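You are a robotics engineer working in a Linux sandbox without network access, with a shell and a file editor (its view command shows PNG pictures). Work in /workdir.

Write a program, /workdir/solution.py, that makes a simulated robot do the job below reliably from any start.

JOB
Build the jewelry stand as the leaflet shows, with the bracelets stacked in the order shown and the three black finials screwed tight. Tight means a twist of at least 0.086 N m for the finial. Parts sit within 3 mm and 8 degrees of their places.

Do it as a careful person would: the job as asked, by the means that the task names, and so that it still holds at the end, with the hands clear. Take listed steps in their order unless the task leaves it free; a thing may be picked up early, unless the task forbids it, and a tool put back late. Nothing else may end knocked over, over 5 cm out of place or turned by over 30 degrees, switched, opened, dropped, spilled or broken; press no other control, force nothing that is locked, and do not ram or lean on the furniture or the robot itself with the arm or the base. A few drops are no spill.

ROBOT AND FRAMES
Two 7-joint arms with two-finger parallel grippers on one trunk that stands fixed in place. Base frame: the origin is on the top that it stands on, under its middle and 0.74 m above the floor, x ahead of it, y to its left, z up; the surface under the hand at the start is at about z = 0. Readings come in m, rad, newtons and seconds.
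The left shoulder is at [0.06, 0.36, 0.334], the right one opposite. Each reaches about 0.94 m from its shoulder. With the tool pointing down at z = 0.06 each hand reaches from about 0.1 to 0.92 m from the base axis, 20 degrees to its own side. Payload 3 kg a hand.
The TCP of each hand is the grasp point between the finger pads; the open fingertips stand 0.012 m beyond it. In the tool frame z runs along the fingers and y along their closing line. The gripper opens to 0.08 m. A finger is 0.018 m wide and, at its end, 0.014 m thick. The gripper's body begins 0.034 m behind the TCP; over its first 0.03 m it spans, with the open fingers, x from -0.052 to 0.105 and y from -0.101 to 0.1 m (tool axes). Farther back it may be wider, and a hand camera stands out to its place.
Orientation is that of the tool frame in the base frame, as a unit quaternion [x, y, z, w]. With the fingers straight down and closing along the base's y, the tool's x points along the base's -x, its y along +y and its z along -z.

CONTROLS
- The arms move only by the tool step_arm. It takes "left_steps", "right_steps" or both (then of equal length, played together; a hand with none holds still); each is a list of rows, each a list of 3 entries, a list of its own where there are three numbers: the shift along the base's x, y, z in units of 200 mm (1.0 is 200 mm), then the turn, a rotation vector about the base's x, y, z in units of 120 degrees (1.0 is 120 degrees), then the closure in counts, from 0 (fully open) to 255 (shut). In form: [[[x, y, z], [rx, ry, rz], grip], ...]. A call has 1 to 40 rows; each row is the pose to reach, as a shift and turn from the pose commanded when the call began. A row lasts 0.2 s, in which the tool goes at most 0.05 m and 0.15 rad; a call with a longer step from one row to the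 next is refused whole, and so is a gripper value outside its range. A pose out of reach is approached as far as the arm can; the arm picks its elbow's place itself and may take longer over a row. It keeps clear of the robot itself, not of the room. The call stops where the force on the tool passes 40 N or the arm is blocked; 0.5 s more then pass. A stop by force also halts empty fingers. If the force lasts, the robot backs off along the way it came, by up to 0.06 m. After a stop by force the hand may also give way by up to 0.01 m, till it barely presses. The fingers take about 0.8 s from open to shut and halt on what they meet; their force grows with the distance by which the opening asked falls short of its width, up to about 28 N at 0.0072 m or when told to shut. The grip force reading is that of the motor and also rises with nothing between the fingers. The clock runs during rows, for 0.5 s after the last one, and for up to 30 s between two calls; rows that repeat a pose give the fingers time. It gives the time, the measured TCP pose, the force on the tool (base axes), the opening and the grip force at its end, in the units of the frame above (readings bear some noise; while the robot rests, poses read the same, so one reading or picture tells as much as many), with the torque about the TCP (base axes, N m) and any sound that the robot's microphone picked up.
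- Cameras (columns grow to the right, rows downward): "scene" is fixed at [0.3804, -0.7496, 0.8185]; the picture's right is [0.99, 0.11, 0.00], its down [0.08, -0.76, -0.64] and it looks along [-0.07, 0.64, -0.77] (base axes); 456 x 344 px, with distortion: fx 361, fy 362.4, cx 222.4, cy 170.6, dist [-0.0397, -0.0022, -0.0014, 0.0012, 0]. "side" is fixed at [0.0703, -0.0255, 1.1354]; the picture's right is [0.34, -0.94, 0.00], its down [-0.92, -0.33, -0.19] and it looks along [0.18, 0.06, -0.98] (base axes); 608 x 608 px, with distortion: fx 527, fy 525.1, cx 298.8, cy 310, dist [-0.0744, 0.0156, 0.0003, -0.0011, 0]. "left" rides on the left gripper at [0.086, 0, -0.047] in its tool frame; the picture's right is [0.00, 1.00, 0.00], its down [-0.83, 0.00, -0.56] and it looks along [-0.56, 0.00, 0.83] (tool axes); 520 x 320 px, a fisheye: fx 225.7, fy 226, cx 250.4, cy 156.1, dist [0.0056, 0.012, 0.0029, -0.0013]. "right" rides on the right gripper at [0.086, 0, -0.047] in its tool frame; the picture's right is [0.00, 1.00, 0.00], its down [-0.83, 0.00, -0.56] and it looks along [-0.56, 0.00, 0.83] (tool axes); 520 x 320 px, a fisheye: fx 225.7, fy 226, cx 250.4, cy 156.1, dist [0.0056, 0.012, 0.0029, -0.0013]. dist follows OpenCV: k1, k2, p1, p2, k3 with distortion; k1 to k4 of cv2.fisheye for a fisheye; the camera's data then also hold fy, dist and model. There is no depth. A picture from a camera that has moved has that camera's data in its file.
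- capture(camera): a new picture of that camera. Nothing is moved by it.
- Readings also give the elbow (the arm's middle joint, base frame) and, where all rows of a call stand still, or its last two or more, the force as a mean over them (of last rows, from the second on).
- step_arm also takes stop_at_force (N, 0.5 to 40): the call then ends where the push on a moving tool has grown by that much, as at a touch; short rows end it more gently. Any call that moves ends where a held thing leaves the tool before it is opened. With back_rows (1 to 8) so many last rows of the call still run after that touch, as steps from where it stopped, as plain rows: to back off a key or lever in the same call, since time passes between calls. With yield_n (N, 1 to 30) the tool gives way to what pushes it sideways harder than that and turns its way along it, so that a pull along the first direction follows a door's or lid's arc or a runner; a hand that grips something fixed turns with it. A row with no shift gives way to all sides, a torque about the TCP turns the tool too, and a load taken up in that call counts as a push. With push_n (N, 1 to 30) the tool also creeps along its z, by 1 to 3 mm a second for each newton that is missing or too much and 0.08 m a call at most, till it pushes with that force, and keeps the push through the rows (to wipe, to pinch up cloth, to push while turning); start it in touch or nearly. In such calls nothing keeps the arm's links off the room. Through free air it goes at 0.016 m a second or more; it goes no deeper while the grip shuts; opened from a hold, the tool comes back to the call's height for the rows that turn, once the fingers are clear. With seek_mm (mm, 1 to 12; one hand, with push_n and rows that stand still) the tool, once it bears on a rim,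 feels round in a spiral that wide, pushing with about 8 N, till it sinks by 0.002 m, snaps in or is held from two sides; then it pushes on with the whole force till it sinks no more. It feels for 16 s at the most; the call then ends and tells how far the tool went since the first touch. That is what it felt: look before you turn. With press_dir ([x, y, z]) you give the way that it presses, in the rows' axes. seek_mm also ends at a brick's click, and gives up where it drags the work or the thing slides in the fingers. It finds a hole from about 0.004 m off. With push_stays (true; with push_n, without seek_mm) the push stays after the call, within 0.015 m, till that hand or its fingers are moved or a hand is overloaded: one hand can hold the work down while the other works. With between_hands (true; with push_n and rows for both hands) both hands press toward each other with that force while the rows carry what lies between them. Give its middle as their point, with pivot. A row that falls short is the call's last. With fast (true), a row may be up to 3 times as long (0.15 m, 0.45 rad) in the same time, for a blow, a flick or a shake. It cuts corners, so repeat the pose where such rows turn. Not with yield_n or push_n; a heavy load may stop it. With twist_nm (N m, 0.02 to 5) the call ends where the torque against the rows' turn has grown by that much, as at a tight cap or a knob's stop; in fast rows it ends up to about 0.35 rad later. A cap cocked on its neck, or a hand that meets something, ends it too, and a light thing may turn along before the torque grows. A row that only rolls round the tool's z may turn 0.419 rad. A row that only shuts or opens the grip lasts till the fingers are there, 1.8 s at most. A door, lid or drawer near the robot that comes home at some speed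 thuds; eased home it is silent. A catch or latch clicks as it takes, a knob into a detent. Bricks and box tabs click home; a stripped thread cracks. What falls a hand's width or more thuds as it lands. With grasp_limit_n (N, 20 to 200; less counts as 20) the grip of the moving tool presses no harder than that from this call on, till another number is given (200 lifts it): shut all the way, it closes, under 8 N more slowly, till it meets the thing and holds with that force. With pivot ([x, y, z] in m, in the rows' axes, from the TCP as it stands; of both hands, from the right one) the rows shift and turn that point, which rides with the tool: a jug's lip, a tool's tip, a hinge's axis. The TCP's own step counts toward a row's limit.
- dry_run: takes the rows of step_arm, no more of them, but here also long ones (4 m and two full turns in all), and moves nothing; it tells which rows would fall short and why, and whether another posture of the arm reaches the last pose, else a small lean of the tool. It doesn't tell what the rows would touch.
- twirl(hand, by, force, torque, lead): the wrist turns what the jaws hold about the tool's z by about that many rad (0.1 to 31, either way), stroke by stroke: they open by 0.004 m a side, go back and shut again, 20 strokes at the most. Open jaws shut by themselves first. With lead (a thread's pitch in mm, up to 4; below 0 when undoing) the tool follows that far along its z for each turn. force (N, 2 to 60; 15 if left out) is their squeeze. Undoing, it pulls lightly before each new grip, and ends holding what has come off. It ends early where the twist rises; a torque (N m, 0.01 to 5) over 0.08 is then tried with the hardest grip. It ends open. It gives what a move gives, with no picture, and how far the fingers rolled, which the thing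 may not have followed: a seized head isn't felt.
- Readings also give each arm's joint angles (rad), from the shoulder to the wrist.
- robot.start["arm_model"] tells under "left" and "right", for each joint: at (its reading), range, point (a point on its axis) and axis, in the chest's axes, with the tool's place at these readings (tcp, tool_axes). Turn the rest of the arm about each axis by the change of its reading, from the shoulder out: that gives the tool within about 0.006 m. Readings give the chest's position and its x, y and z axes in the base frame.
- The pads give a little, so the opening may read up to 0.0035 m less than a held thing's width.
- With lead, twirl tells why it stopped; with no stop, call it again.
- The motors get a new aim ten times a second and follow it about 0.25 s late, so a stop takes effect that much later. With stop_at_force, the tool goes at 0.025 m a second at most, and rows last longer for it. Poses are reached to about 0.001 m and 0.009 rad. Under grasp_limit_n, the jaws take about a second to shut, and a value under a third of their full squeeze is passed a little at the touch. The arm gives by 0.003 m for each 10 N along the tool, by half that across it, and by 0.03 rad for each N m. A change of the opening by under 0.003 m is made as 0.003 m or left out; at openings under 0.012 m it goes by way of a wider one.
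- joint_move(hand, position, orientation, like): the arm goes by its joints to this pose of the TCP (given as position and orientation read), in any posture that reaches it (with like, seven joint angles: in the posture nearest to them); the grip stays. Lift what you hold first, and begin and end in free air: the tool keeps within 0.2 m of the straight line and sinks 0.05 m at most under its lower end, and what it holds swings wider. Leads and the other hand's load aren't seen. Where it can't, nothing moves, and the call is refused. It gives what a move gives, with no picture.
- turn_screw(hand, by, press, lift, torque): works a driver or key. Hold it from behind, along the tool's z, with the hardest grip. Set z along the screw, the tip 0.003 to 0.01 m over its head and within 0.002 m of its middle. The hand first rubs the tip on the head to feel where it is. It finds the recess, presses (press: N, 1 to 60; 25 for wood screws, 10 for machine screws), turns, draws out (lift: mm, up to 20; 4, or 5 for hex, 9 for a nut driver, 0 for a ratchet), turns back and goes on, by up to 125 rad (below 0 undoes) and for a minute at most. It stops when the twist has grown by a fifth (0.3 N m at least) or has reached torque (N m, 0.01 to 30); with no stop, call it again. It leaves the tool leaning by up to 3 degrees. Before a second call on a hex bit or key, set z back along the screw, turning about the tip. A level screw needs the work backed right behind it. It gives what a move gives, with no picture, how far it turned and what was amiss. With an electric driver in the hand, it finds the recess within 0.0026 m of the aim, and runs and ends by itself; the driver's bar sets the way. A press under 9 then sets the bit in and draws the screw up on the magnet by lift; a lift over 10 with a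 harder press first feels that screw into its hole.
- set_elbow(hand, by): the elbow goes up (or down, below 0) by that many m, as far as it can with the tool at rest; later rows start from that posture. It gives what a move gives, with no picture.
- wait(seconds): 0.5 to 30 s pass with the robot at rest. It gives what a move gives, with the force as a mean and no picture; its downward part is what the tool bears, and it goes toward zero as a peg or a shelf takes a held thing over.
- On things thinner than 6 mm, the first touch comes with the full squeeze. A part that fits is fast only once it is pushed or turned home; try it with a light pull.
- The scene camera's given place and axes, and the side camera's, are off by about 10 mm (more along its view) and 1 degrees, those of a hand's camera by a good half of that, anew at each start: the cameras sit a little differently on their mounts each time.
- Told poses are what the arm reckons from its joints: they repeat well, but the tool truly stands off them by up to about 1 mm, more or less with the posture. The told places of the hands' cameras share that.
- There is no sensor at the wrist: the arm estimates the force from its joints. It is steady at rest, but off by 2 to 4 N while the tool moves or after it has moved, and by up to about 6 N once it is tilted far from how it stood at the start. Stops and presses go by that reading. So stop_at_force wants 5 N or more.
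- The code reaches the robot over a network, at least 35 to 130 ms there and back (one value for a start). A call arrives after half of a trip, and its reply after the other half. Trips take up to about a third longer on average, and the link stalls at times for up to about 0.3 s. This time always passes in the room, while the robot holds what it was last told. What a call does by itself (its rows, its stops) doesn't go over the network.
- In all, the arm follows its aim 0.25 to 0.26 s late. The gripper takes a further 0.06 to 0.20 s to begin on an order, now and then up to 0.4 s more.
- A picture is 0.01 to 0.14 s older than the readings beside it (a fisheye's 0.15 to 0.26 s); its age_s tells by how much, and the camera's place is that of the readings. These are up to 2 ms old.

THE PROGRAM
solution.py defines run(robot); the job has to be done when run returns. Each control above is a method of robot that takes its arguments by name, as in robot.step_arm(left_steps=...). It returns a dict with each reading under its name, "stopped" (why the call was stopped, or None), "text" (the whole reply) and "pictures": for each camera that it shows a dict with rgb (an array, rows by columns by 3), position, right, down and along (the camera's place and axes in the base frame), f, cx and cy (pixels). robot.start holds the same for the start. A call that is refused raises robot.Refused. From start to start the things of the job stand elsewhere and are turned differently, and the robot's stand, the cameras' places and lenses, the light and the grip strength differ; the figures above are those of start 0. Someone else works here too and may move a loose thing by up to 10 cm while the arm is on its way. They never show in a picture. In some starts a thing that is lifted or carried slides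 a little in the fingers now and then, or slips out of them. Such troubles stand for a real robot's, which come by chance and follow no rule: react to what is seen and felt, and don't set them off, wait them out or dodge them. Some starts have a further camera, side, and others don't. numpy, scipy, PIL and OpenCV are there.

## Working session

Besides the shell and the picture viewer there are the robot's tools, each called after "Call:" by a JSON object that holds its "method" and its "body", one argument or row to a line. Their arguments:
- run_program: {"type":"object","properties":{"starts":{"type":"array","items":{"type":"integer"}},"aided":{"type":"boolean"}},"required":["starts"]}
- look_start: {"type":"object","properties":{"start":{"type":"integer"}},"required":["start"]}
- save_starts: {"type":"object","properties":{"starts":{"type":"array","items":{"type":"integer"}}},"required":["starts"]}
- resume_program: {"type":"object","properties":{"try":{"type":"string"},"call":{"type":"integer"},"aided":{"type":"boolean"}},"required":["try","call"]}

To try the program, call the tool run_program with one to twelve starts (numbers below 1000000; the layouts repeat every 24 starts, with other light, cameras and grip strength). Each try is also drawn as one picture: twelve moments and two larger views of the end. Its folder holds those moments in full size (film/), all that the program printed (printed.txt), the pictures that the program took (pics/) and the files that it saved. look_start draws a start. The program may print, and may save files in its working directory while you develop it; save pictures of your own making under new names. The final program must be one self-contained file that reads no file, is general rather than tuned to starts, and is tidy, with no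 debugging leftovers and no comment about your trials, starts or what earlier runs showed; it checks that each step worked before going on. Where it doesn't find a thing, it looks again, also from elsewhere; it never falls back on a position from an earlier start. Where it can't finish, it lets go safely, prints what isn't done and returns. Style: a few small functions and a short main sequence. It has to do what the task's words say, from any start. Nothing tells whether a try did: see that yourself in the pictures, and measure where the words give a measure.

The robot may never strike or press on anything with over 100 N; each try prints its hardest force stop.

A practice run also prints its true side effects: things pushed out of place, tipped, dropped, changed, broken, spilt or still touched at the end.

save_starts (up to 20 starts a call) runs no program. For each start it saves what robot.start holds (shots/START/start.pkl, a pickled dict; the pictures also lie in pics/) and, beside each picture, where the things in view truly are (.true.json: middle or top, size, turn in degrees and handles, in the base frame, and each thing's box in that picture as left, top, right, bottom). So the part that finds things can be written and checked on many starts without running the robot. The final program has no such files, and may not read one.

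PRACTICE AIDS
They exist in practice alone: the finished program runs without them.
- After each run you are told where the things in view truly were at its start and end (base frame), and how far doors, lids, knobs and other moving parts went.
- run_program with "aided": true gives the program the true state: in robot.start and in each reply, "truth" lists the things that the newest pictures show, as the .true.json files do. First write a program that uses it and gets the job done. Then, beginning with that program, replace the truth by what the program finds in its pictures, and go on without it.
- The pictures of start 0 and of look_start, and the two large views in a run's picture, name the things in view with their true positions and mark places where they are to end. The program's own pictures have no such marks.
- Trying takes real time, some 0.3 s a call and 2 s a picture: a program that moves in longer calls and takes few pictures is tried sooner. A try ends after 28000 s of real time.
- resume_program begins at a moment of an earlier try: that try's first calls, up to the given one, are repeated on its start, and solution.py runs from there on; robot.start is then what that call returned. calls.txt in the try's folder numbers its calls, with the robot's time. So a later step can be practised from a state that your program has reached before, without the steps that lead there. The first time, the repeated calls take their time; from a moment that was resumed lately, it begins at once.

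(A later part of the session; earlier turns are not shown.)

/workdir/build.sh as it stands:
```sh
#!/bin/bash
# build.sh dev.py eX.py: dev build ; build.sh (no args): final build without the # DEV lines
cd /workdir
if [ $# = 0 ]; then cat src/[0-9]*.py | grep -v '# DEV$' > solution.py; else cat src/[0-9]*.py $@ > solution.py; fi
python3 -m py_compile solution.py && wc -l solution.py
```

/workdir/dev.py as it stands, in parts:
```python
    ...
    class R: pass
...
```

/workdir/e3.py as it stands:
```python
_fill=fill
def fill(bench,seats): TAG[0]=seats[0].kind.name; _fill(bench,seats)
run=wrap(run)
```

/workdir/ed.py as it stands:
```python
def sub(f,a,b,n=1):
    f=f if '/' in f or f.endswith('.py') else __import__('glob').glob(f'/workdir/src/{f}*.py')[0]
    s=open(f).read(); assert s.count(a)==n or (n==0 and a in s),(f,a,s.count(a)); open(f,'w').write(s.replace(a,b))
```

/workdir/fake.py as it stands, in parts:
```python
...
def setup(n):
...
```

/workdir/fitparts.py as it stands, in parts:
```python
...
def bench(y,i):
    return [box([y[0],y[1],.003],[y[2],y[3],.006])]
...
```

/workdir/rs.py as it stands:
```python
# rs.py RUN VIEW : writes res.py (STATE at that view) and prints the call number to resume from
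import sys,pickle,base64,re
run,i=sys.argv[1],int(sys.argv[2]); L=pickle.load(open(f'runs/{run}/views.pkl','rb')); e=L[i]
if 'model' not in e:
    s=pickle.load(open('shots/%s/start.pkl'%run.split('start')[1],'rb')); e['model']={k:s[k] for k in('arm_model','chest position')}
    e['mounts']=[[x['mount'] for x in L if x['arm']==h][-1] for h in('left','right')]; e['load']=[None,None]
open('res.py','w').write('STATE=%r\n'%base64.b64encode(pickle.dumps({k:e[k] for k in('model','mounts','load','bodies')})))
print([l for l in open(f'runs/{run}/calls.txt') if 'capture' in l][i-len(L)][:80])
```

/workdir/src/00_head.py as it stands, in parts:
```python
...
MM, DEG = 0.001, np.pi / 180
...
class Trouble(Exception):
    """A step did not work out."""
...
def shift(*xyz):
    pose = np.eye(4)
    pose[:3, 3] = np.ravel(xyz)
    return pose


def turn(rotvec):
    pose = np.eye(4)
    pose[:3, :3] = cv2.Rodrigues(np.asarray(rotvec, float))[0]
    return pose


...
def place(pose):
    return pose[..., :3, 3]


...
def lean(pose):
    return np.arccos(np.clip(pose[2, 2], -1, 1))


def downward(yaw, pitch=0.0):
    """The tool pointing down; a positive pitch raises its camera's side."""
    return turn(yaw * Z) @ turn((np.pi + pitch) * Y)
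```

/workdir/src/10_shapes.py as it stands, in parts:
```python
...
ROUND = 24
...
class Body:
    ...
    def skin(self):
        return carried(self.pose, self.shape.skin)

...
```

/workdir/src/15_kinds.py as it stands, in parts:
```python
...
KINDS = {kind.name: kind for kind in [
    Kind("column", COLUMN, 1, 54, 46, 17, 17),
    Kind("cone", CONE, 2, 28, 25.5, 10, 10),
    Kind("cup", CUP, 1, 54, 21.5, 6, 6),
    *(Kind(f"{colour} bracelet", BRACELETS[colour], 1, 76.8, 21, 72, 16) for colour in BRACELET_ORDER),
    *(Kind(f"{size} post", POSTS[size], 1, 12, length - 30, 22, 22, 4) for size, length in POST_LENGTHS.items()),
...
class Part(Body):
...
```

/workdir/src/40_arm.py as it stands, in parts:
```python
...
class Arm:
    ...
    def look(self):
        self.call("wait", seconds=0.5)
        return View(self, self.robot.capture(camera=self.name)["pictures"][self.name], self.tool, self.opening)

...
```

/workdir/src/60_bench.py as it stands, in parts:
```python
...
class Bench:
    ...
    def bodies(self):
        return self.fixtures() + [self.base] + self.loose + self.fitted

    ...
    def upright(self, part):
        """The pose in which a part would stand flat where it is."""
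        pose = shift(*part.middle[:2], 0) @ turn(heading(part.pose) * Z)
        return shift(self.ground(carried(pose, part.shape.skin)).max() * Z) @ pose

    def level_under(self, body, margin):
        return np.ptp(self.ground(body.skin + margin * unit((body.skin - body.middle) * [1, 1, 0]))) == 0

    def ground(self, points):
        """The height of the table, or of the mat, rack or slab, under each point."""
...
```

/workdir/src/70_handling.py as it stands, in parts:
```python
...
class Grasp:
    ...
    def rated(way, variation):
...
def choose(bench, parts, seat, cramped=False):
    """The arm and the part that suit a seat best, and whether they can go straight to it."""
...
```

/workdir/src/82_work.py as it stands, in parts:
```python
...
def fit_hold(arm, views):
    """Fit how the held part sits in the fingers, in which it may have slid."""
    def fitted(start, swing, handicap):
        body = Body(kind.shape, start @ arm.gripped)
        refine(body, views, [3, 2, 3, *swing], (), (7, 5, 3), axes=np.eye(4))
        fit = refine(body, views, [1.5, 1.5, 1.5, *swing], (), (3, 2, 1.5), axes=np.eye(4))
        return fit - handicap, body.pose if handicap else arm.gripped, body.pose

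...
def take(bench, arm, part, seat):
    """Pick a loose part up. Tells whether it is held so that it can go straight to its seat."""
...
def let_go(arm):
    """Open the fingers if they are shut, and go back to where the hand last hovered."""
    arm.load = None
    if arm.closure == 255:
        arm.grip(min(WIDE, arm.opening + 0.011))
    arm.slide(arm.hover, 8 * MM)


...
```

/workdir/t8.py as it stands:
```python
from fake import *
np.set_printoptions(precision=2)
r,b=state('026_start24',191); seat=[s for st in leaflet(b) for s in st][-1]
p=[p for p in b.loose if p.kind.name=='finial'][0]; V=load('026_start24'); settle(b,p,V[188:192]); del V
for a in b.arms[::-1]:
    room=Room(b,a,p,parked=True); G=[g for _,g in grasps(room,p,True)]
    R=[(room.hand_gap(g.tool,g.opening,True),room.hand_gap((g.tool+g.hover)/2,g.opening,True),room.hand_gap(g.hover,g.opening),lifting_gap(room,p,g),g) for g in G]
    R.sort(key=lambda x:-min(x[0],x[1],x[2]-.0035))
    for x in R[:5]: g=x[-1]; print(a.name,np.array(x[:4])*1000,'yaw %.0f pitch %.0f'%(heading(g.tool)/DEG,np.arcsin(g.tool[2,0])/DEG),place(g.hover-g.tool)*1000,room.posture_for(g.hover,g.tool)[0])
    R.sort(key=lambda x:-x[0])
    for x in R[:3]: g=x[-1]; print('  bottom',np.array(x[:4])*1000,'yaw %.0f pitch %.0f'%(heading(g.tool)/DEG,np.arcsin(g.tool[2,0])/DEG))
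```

```bash
cd /workdir; python3 - <<'E'
from ed import sub
sub('70','variation=np.zeros(5)','variation')
sub('70','''    aside, up, turned, tipped, slant = variation * [0.012 if kind.turns == 2 else 0.006, 0.012, 0.17, 0.1, 0.6]
    skew, pitch = skew + turned * (kind.turns != ROUND), pitch + tipped
    tool = shift(spot + abs(up) * (kind.turns != 2) * Z) @ downward(yaw + turned, pitch) @ shift(aside * X)
''','''    aside, up, turned, tipped, slant, roll = variation * [0.006 * (1 + (kind.turns == 2)), 0.012, 0.17, 0.1, 0.6, 0.35]
    skew, pitch = skew + turned * (kind.turns != ROUND), pitch + tipped
    roll = (roll - roll.clip(-0.1, 0.1)) * kind.small
    tool = shift(spot + abs(up) * (kind.turns != 2) * Z) @ downward(yaw + turned, pitch) @ shift(aside * X) @ turn(roll * X)
''')
sub('70','''@ turn(skew * Z) @ shift(-place(tool))''','''@ turn(skew * Z + roll * tool[:3, 0]) @ shift(-place(tool))''')
sub('70','''    exact = (kind.turns == 4 or lean(part.pose) < (0.5 if kind.small else 12) * DEG) and not (kind.turns == 2 and (cost or aside))
''','''    flat = kind.turns == 4 or lean(part.pose) < (0.5 if kind.small else 12) * DEG
    exact = flat and not (roll or kind.turns == 2 and (cost or aside))
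''')
sub('70','rated(way, np.zeros(5))','rated(way, np.zeros(6))')
sub('70','"""The way to take a part by a handle with the fingers closing level, if they get a hold there."""','"""The way to take a part by a handle, if the fingers get a hold there."""')
E
python3 t8.py
```

```text
  settle v188 fit 0.85 lean 85.0 off flat 24.5 [ 451.71 -178.54   18.21]
right [ 3.05  8.08 13.03 22.61] yaw -46 pitch -18 [ 15.94 -16.79  49.89] 0.6299411569397706
right [ 2.58  3.93  6.36 22.13] yaw -48 pitch -18 [ 21.03 -23.48  45.07] 0.5188999370504086
right [ 2.53  4.34  6.3  22.19] yaw -48 pitch -18 [ 19.47 -21.57  46.7 ] 0.46265625395961973
right [ 2.38  2.7   6.07 22.13] yaw -47 pitch -18 [ 19.9  -21.33  46.63] 0.4405182109030319
right [ 2.25  6.72 11.63 22.05] yaw -48 pitch -18 [ 16.38 -17.9   49.36] 0.5234757079963599
  bottom [ 3.05  8.08 13.03 22.61] yaw -46 pitch -18
  bottom [ 2.58  3.93  6.36 22.13] yaw -48 pitch -18
  bottom [ 2.53  4.34  6.3  22.19] yaw -48 pitch -18
left [ 3.79  7.51 23.29 11.78] yaw 53 pitch 50 [-24.31 -43.97  22.38] 0.2163218772402853
left [ 3.65 10.45 18.12 13.22] yaw 54 pitch 50 [-22.07 -40.04  30.58] 0.22737031519197393
left [ 3.54 11.97 13.57 14.03] yaw 54 pitch 50 [-20.74 -37.27  34.72] 0.2387369626253404
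left [ 3.5  10.65 18.15 13.33] yaw 52 pitch 50 [-21.55 -40.71  30.06] 0.2248927417207387
left [ 3.33 10.94 16.61 13.91] yaw 53 pitch 49 [-20.5  -39.72  32.04] 0.21909646781037462
  bottom [  4.31 -30.    18.44  10.66] yaw 54 pitch 50
  bottom [ 3.79  7.51 23.29 11.78] yaw 53 pitch 50
  bottom [ 3.65 10.45 18.12 13.22] yaw 54 pitch 50
```

```bash
cd /workdir && cat > t9.py <<'E'
from fake import *
name=sys.argv[1]; rg=np.random.default_rng(1); r,b=setup(0); k=KINDS[name]
for seat in (s for st in leaflet(b) for s in st):
    if seat.kind is k and seat.carrier.kind.name=='medium post': break
    p=[p for p in b.loose if p.kind is seat.kind][0]; p.pose=seat.home; b.loose.remove(p); b.fitted.append(p)
b.loose=[]; t0=time.time(); ok=[]
while time.time()-t0<500:
    xy=rg.uniform([.18,-.3],[.52,.2]); R=turn(rg.uniform(0,6.3)*Z)@turn(np.pi/2*X*(rg.random()<.6)); p=Part(k,shift(*xy,0)@R@shift(-k.shape.middle))
    if not b.level_under(p,.001): continue
    p.pose=shift((b.ground(p.skin)-p.skin[:,2]).max()*Z)@p.pose
    if min(cKDTree(o.skin[o.skin[:,2]>p.skin[:,2].min()+.002]).query(p.skin)[0].min() for o in b.bodies() if o.skin[:,2].max()>p.skin[:,2].min()+.003)<.003: continue
    b.loose=[p]; c=0 if choose(b,[p],seat) else 1 if choose(b,[p],seat,True) else 2; b.loose=[]; ok.append(c)
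    if c==2: print(name,'FAIL',(p.middle*1000).round(),'lean %.0f'%(lean(p.pose)/DEG),flush=True)
print(name,np.bincount(ok))
E
(timeout 570 python3 t9.py finial > /tmp/a & timeout 570 python3 t9.py bar > /tmp/b; wait; cat /tmp/a /tmp/b) 2>&1 | tail -40
```

```text
finial FAIL [ 435. -160.   17.] lean 0
finial FAIL [466. -45.  17.] lean 0
finial FAIL [ 464. -159.   18.] lean 0
finial FAIL [402. -84.  36.] lean 0
finial FAIL [ 455. -129.   18.] lean 90
finial FAIL [ 398. -110.   36.] lean 90
finial FAIL [434. -79.  18.] lean 0
finial FAIL [469.   3.  18.] lean 0
finial FAIL [ 371. -106.   36.] lean 0
finial FAIL [473.  66.  18.] lean 90
finial FAIL [432.  25.  18.] lean 90
finial FAIL [ 436. -131.   18.] lean 90
finial FAIL [401.  -8.  36.] lean 90
finial FAIL [348. -39.  36.] lean 90
finial FAIL [457. -67.  18.] lean 90
finial FAIL [483. -90.  18.] lean 90
finial FAIL [482.  67.  18.] lean 90
finial [47  4 17]
bar FAIL [469.   3.  15.] lean 0
bar FAIL [457. -67.  15.] lean 90
bar FAIL [251. -19.  15.] lean 0
bar FAIL [453. -69.  15.] lean 0
bar FAIL [359. -18.  33.] lean 90
bar FAIL [ 436. -121.   15.] lean 90
bar FAIL [460. -74.  15.] lean 0
bar FAIL [ 365. -113.   33.] lean 90
bar FAIL [460.  41.  15.] lean 0
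bar [60  7  9]
```

```bash
cd /workdir && python3 - <<'E'
from ed import sub
sub('82','''    let_go(arm)
    part.moves += 1
    if lean(part.pose) < 0.6:
        part.pose = bench.upright(part)
''','''    if (arm.tool - tool)[2, 3] > (6 + 10 * bench.whim) * MM:
        raise Trouble(f"something lies where the {part.kind.name} was to be put down")
    let_go(arm)
    part.moves += 1
    if lean(part.pose) < 0.6:
        part.pose = bench.upright(part)
    if part.moves > 2:
        raise Trouble(f"the {part.kind.name} has been put down again and again")
''')
sub('82','''    """Pick a loose part up. Tells whether it is held so that it can go straight to its seat."""''','''    """Pick a loose part up, if possible so that it can go straight to its seat."""''')
sub('82','''    arm.load = part
    arm.gripped''','''    arm.load, arm.well_held = part, direct and arm.opening > 0.7 * part.kind.width * MM
    arm.gripped''')
sub('82','''    fit_hold(arm, [arm.look()])
    return direct and arm.opening > 0.7 * part.kind.width * MM
''','''    fit_hold(arm, [arm.look()])
''')
sub('82','    kind, direct = seat.kind, True\n','    kind = seat.kind\n')
sub('82','        direct = take(bench','        take(bench')
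sub('82','if not (direct and put_in','if not (arm.well_held and put_in')
sub('40','self.closure, self.load = 0, None','self.closure, self.load, self.well_held = 0, None, False')
E
./build.sh dev.py e3.py; cat src/20_vision.py | sed -n 1,187p
```

```text
1817 solution.py
# ------------------------------------------------------------------ pictures

def ramp(value, none, full):
    return np.clip((value - none) / (full - none), 0, 1)


class View:
    """A picture of a hand's camera, with the pose of the tool that took it."""

    def __init__(self, arm, picture, tool, opening):
        self.arm, self.picture, self.tool, self.opening = arm, picture, tool, opening
        self.light = cv2.GaussianBlur((np.float32(picture["rgb"]) / 255) ** 2.2, (0, 0), 0.6)
        self.maps = {}

    @property
    def eye(self):
        return self.tool @ self.arm.mount

    def pixels(self, points):
        lens, local = self.picture, carried(inv(self.eye), points)
        angle = np.arctan2(norm(local[:, :2]), local[:, 2])
        spread = angle * np.polyval([*lens["dist"][::-1], 1], np.minimum(angle, 1.5) ** 2)
        return unit(local[:, :2]) * spread[:, None] * [lens["f"], lens["fy"]] + [lens["cx"], lens["cy"]]

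    def sees(self, points, others=()):
        """Which points lie in the picture with neither the hand nor another body in front."""
        lens, pixels = self.picture, self.pixels(points)
        shown = (((pixels > 3) & (pixels < np.subtract(self.light.shape[1::-1], 4))).all(1)
                 & (norm(pixels - [lens["cx"], lens["cy"]]) < 1.06 * lens["f"]))
        hand = [Body(FINGER, self.tool @ turn(side * Z) @ shift(0, self.opening / 2, 0)) for side in (0, np.pi)]
        for body in [*hand, Body(PALM, self.tool), *others]:
            shown[shown] = ~body.hides(place(self.eye), points[shown])
        return shown

    def likeness(self, colour):
        """How well each pixel agrees with a material's colour, from 0 to 1."""
        if colour not in self.maps:
            r, g, b = np.log(255 * self.light ** (1 / 2.2) + 8).transpose(2, 0, 1)
            red, yellow = r - g, g - b
            mat = (red < -0.03) & (red > -0.3) & (yellow > 0.15) & (g > 4.3)
            if mat.sum() > 2000:
                red, yellow = red - np.median(red[mat]) - 0.13, yellow - np.median(yellow[mat]) + 0.30
            bright = np.maximum(r, g)
            lit = ramp(bright - np.percentile(bright, 70), -1.0, -0.5)
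            gold = ramp(yellow, 0.48, 0.75) * ramp(red, -0.08, 0.02) * ramp(red, 0.95, 0.75)
            self.maps[colour] = np.float32({
                "mat": ramp(red, 0.1, -0.05) * ramp(red, -0.45, -0.3) * ramp(yellow, 0.12, 0.2),
                "marble": ramp(red, -0.08, -0.02) * ramp(red, 0.26, 0.19) * ramp(yellow, 0.32, 0.23) * lit,
                "brass": np.maximum(gold, 0.5 * ramp(g, 5.45, 5.55)),
                "yellow": gold,
                "red": ramp(red, 0.45, 0.8) * ramp(yellow, -0.15, 0) * ramp(red - yellow, 0.1, 0.3),
                "teal": ramp(red, -0.22, -0.5),
                "pink": ramp(red - yellow, 0, 0.15) * ramp(red, 0.15, 0.27) * ramp(red, 0.75, 0.6)
                * ramp(yellow, -0.15, -0.05),
                "purple": ramp(red - yellow, 0, 0.25) * ramp(yellow + 0.25 * lit, 0.25, 0.1),
                "black": ramp(bright - np.percentile(bright, 70), -0.65, -1.0) * ramp(red, -0.06, 0.02)
                * ramp(red, 0.45, 0.3) * ramp(yellow, 0.55, 0.4) * ramp(yellow, -0.15, -0.05),
            }[colour])
        return self.maps[colour]


def sampled(image, pixels):
    pixels = np.float32(pixels)
    return cv2.remap(image, pixels[..., 0], pixels[..., 1], cv2.INTER_CUBIC)


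def coloured(points, colour, views, others=()):
    """How well the points agree with a colour in the views that see them."""
    values = np.concatenate([sampled(view.likeness(colour), view.pixels(points)[None])[0][view.sees(points, others)]
                             for view in views])
    return values.sum() / max(1, len(values))


def edge_matches(body, view, reach, by_colour, others):
    """Points on the body's edges, how far out (px) the picture has each edge, how clearly, and its length."""
    points, along, out = body.shape.edges_seen(carried(inv(body.pose), place(view.eye)), by_colour)
    points, along, out = carried(body.pose, points), along @ body.pose[:3, :3].T, out @ body.pose[:3, :3].T
    shown = view.sees(points, others)
    if not shown.any():
        return np.zeros((0, 3)), np.zeros((0, 3)), np.zeros(0), np.zeros(0), np.zeros(0)
    points, along, out = points[shown], along[shown], out[shown]
    pixels = view.pixels(points)
    rates = np.stack([(view.pixels(points + 1e-5 * axis) - pixels) / 1e-5 for axis in (X, Y, Z)], axis=2)
    tangent = unit(np.einsum("nij,nj->ni", rates, along))
    normal = tangent[:, ::-1] * [1, -1]
    normal *= np.where(np.einsum("ni,nij,nj->n", normal, rates, out) < 0, -1, 1)[:, None]

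    offsets = np.arange(-reach - 2, reach + 2.1, 0.5)
    image = view.likeness(body.shape.colour) if by_colour else view.light
    profile = sum(sampled(image, (pixels + k * tangent)[:, None] + offsets[:, None] * normal[:, None])
                  for k in (-1, 0, 1)) / 3
    if by_colour:
        strength, offsets = (profile[:, :-4] - profile[:, 4:]) / 0.3, offsets[2:-2]
    else:
        level = np.sqrt(profile.mean((1, 2)) + 0.003)[:, None]
        strength, offsets = norm(profile[:, 2:] - profile[:, :-2]) / level / 0.05, offsets[1:-1]
    before, at, after = strength[:, :-2], strength[:, 1:-1], strength[:, 2:]
    peaks = np.sqrt(at.clip(0)) * (at >= before) * (at >= after) * np.exp(-0.7 * (offsets[1:-1] / reach) ** 2)
    best = np.arange(len(points)), peaks.argmax(1)
    between = (before[best] - after[best]) / (before[best] - 2 * at[best] + after[best] - 1e-9)
    return (points, np.einsum("ni,nij->nj", normal, rates), offsets[1:-1][best[1]] + 0.25 * between.clip(-1, 1),
            ramp(at[best], 0.25, 1) * (peaks[best] > 0), norm(along))


def refine(body, views, doubt, by_colour=(), by_edges=(3, 2, 2, 1.5), others=(), mount=False, axes=None):
    """Move the body, and if asked the camera on its mount, till its edges lie on those in the views.

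    doubt is how far the pose may be off: mm along and degrees about the given axes. The other
    figures are the search widths (px) of the rounds. Gives the share of edges that were found.
    """
    first, arm, found = body.pose, views[0].arm, 0.0
    others = [other for other in others if other is not body]
    spread = np.r_[np.multiply(doubt, [MM] * 3 + [DEG] * 3), [0.02 if mount else 1e-7] * 6]
    axes = shift(place(first)) if axes is None else axes
    stiffness = np.kron(np.eye(4), axes[:3, :3]) / spread
    stiffness[3:6] += np.cross(np.eye(3), place(axes) - place(first)) @ stiffness[:3]
    stiffness = stiffness @ stiffness.T
    for colour, reach in [(True, r) for r in by_colour] + [(False, r) for r in by_edges]:
        rows, gaps, clarity, telling = [], [], [], []
        for view in views:
            points, rate, gap, clear, length = edge_matches(body, view, reach, colour, others)
            rows.append(np.c_[rate, np.cross(points - place(body.pose), rate), -rate @ view.tool[:3, :3],
                              -np.cross(points - place(view.eye), rate) @ view.tool[:3, :3]])
            gaps, clarity = np.r_[gaps, gap], np.r_[clarity, clear]
            telling = np.r_[telling, 1 / length.clip(0.008, 0.06)]
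        if len(gaps) < 12:
            return 0.0
        rows, step = np.concatenate(rows), np.zeros(12)
        pull = stiffness @ np.r_[step_between(body.pose, first), np.zeros(6)]
        for scale in np.geomspace(1, 0.22, 7) * reach:
            weights = 0.5 * clarity / (1 + ((gaps - rows @ step) / scale) ** 2) / max(1, reach / 2) ** 2
            step = np.linalg.solve((rows.T * weights) @ rows + stiffness, (rows.T * weights) @ gaps + pull)
        body.pose = nudged(body.pose, step[:6])
        if mount:
            arm.mount = nudged(arm.mount, step[6:])
        found = np.average(clarity * np.exp(-0.5 * ((gaps - rows @ step) / 0.7) ** 2), weights=telling)
    return found


def evidence(body, views, doubt, by_edges, others):
    """Refine a body's pose, and tell by its edges and its colour how surely it is there, from 0 to 1."""
    return refine(body, views, doubt, (), by_edges, others) ** 2 * coloured(body.skin, body.shape.colour, views, others)


CELL = 2 * MM
FLOOR = np.mgrid[-0.06:0.66:CELL, -0.8:0.9:CELL].transpose(1, 2, 0)
FLOOR_POINTS = FLOOR @ [X, Y]


def floor_map(views, colour, height, others):
    """The likeness of a colour at a height over the table, as the views that see each spot agree on it."""
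    points = FLOOR_POINTS + np.multiply.outer(height, Z)
    total, weight = 0, 0.02
    for view in views:
        coarse = points[::2, ::2].reshape(-1, 3)
        trust = view.sees(coarse, others) * unit(place(view.eye) - coarse)[:, 2] ** 2
        trust = cv2.resize(trust.reshape(points[::2, ::2].shape[:2]), FLOOR.shape[1::-1])
        pixels = view.pixels(points.reshape(-1, 3)).reshape(FLOOR.shape)
        total, weight = total + trust * sampled(view.likeness(colour), pixels), weight + trust
    return np.float32(total / weight)


def footprint_matches(floor, shape, rest, yaws, count):
    """The best places for a shape that rests so, at any of the yaws: (score, pose), best first."""
    half, scores = int(shape.radius / CELL) + 9, []
    for yaw in yaws:
        mask = np.zeros((2 * half + 1,) * 2, np.uint8)
        for solid in shape.solids:
            cells = carried(turn(yaw * Z) @ rest, solid.skin - shape.middle)[:, 1::-1] / CELL + half
            cv2.fillConvexPoly(mask, cv2.convexHull(np.int32(cells.round())), 1)
        apart = cv2.distanceTransform(1 - mask, cv2.DIST_L2, 3)
        border = (apart > 2) & (apart < 7)
        scores.append(cv2.filter2D(floor, -1, np.float32(mask / mask.sum() - border / border.sum()),
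                                   borderType=cv2.BORDER_CONSTANT))
    best, which, matches = np.max(scores, axis=0), np.argmax(scores, axis=0), []
    height = -carried(rest, shape.skin - shape.middle)[:, 2].min()
    for _ in range(count):
        cell = np.unravel_index(best.argmax(), best.shape)
        pose = shift(*FLOOR[cell], height) @ turn(yaws[which[cell]] * Z) @ rest @ shift(-shape.middle)
        matches.append((best[cell], pose))
        taken = np.zeros(best.shape, np.uint8)
        cells = (carried(pose, shape.skin)[:, :2] - FLOOR[0, 0]) / CELL
        cv2.fillConvexPoly(taken, cv2.convexHull(np.int32(cells[:, ::-1].round())), 1)
        best[cv2.dilate(taken, np.ones((9, 9))) > 0] = -1
    return matches
```

```bash
cd /workdir && ./build.sh dev.py e3.py
```

```text
1817 solution.py
```

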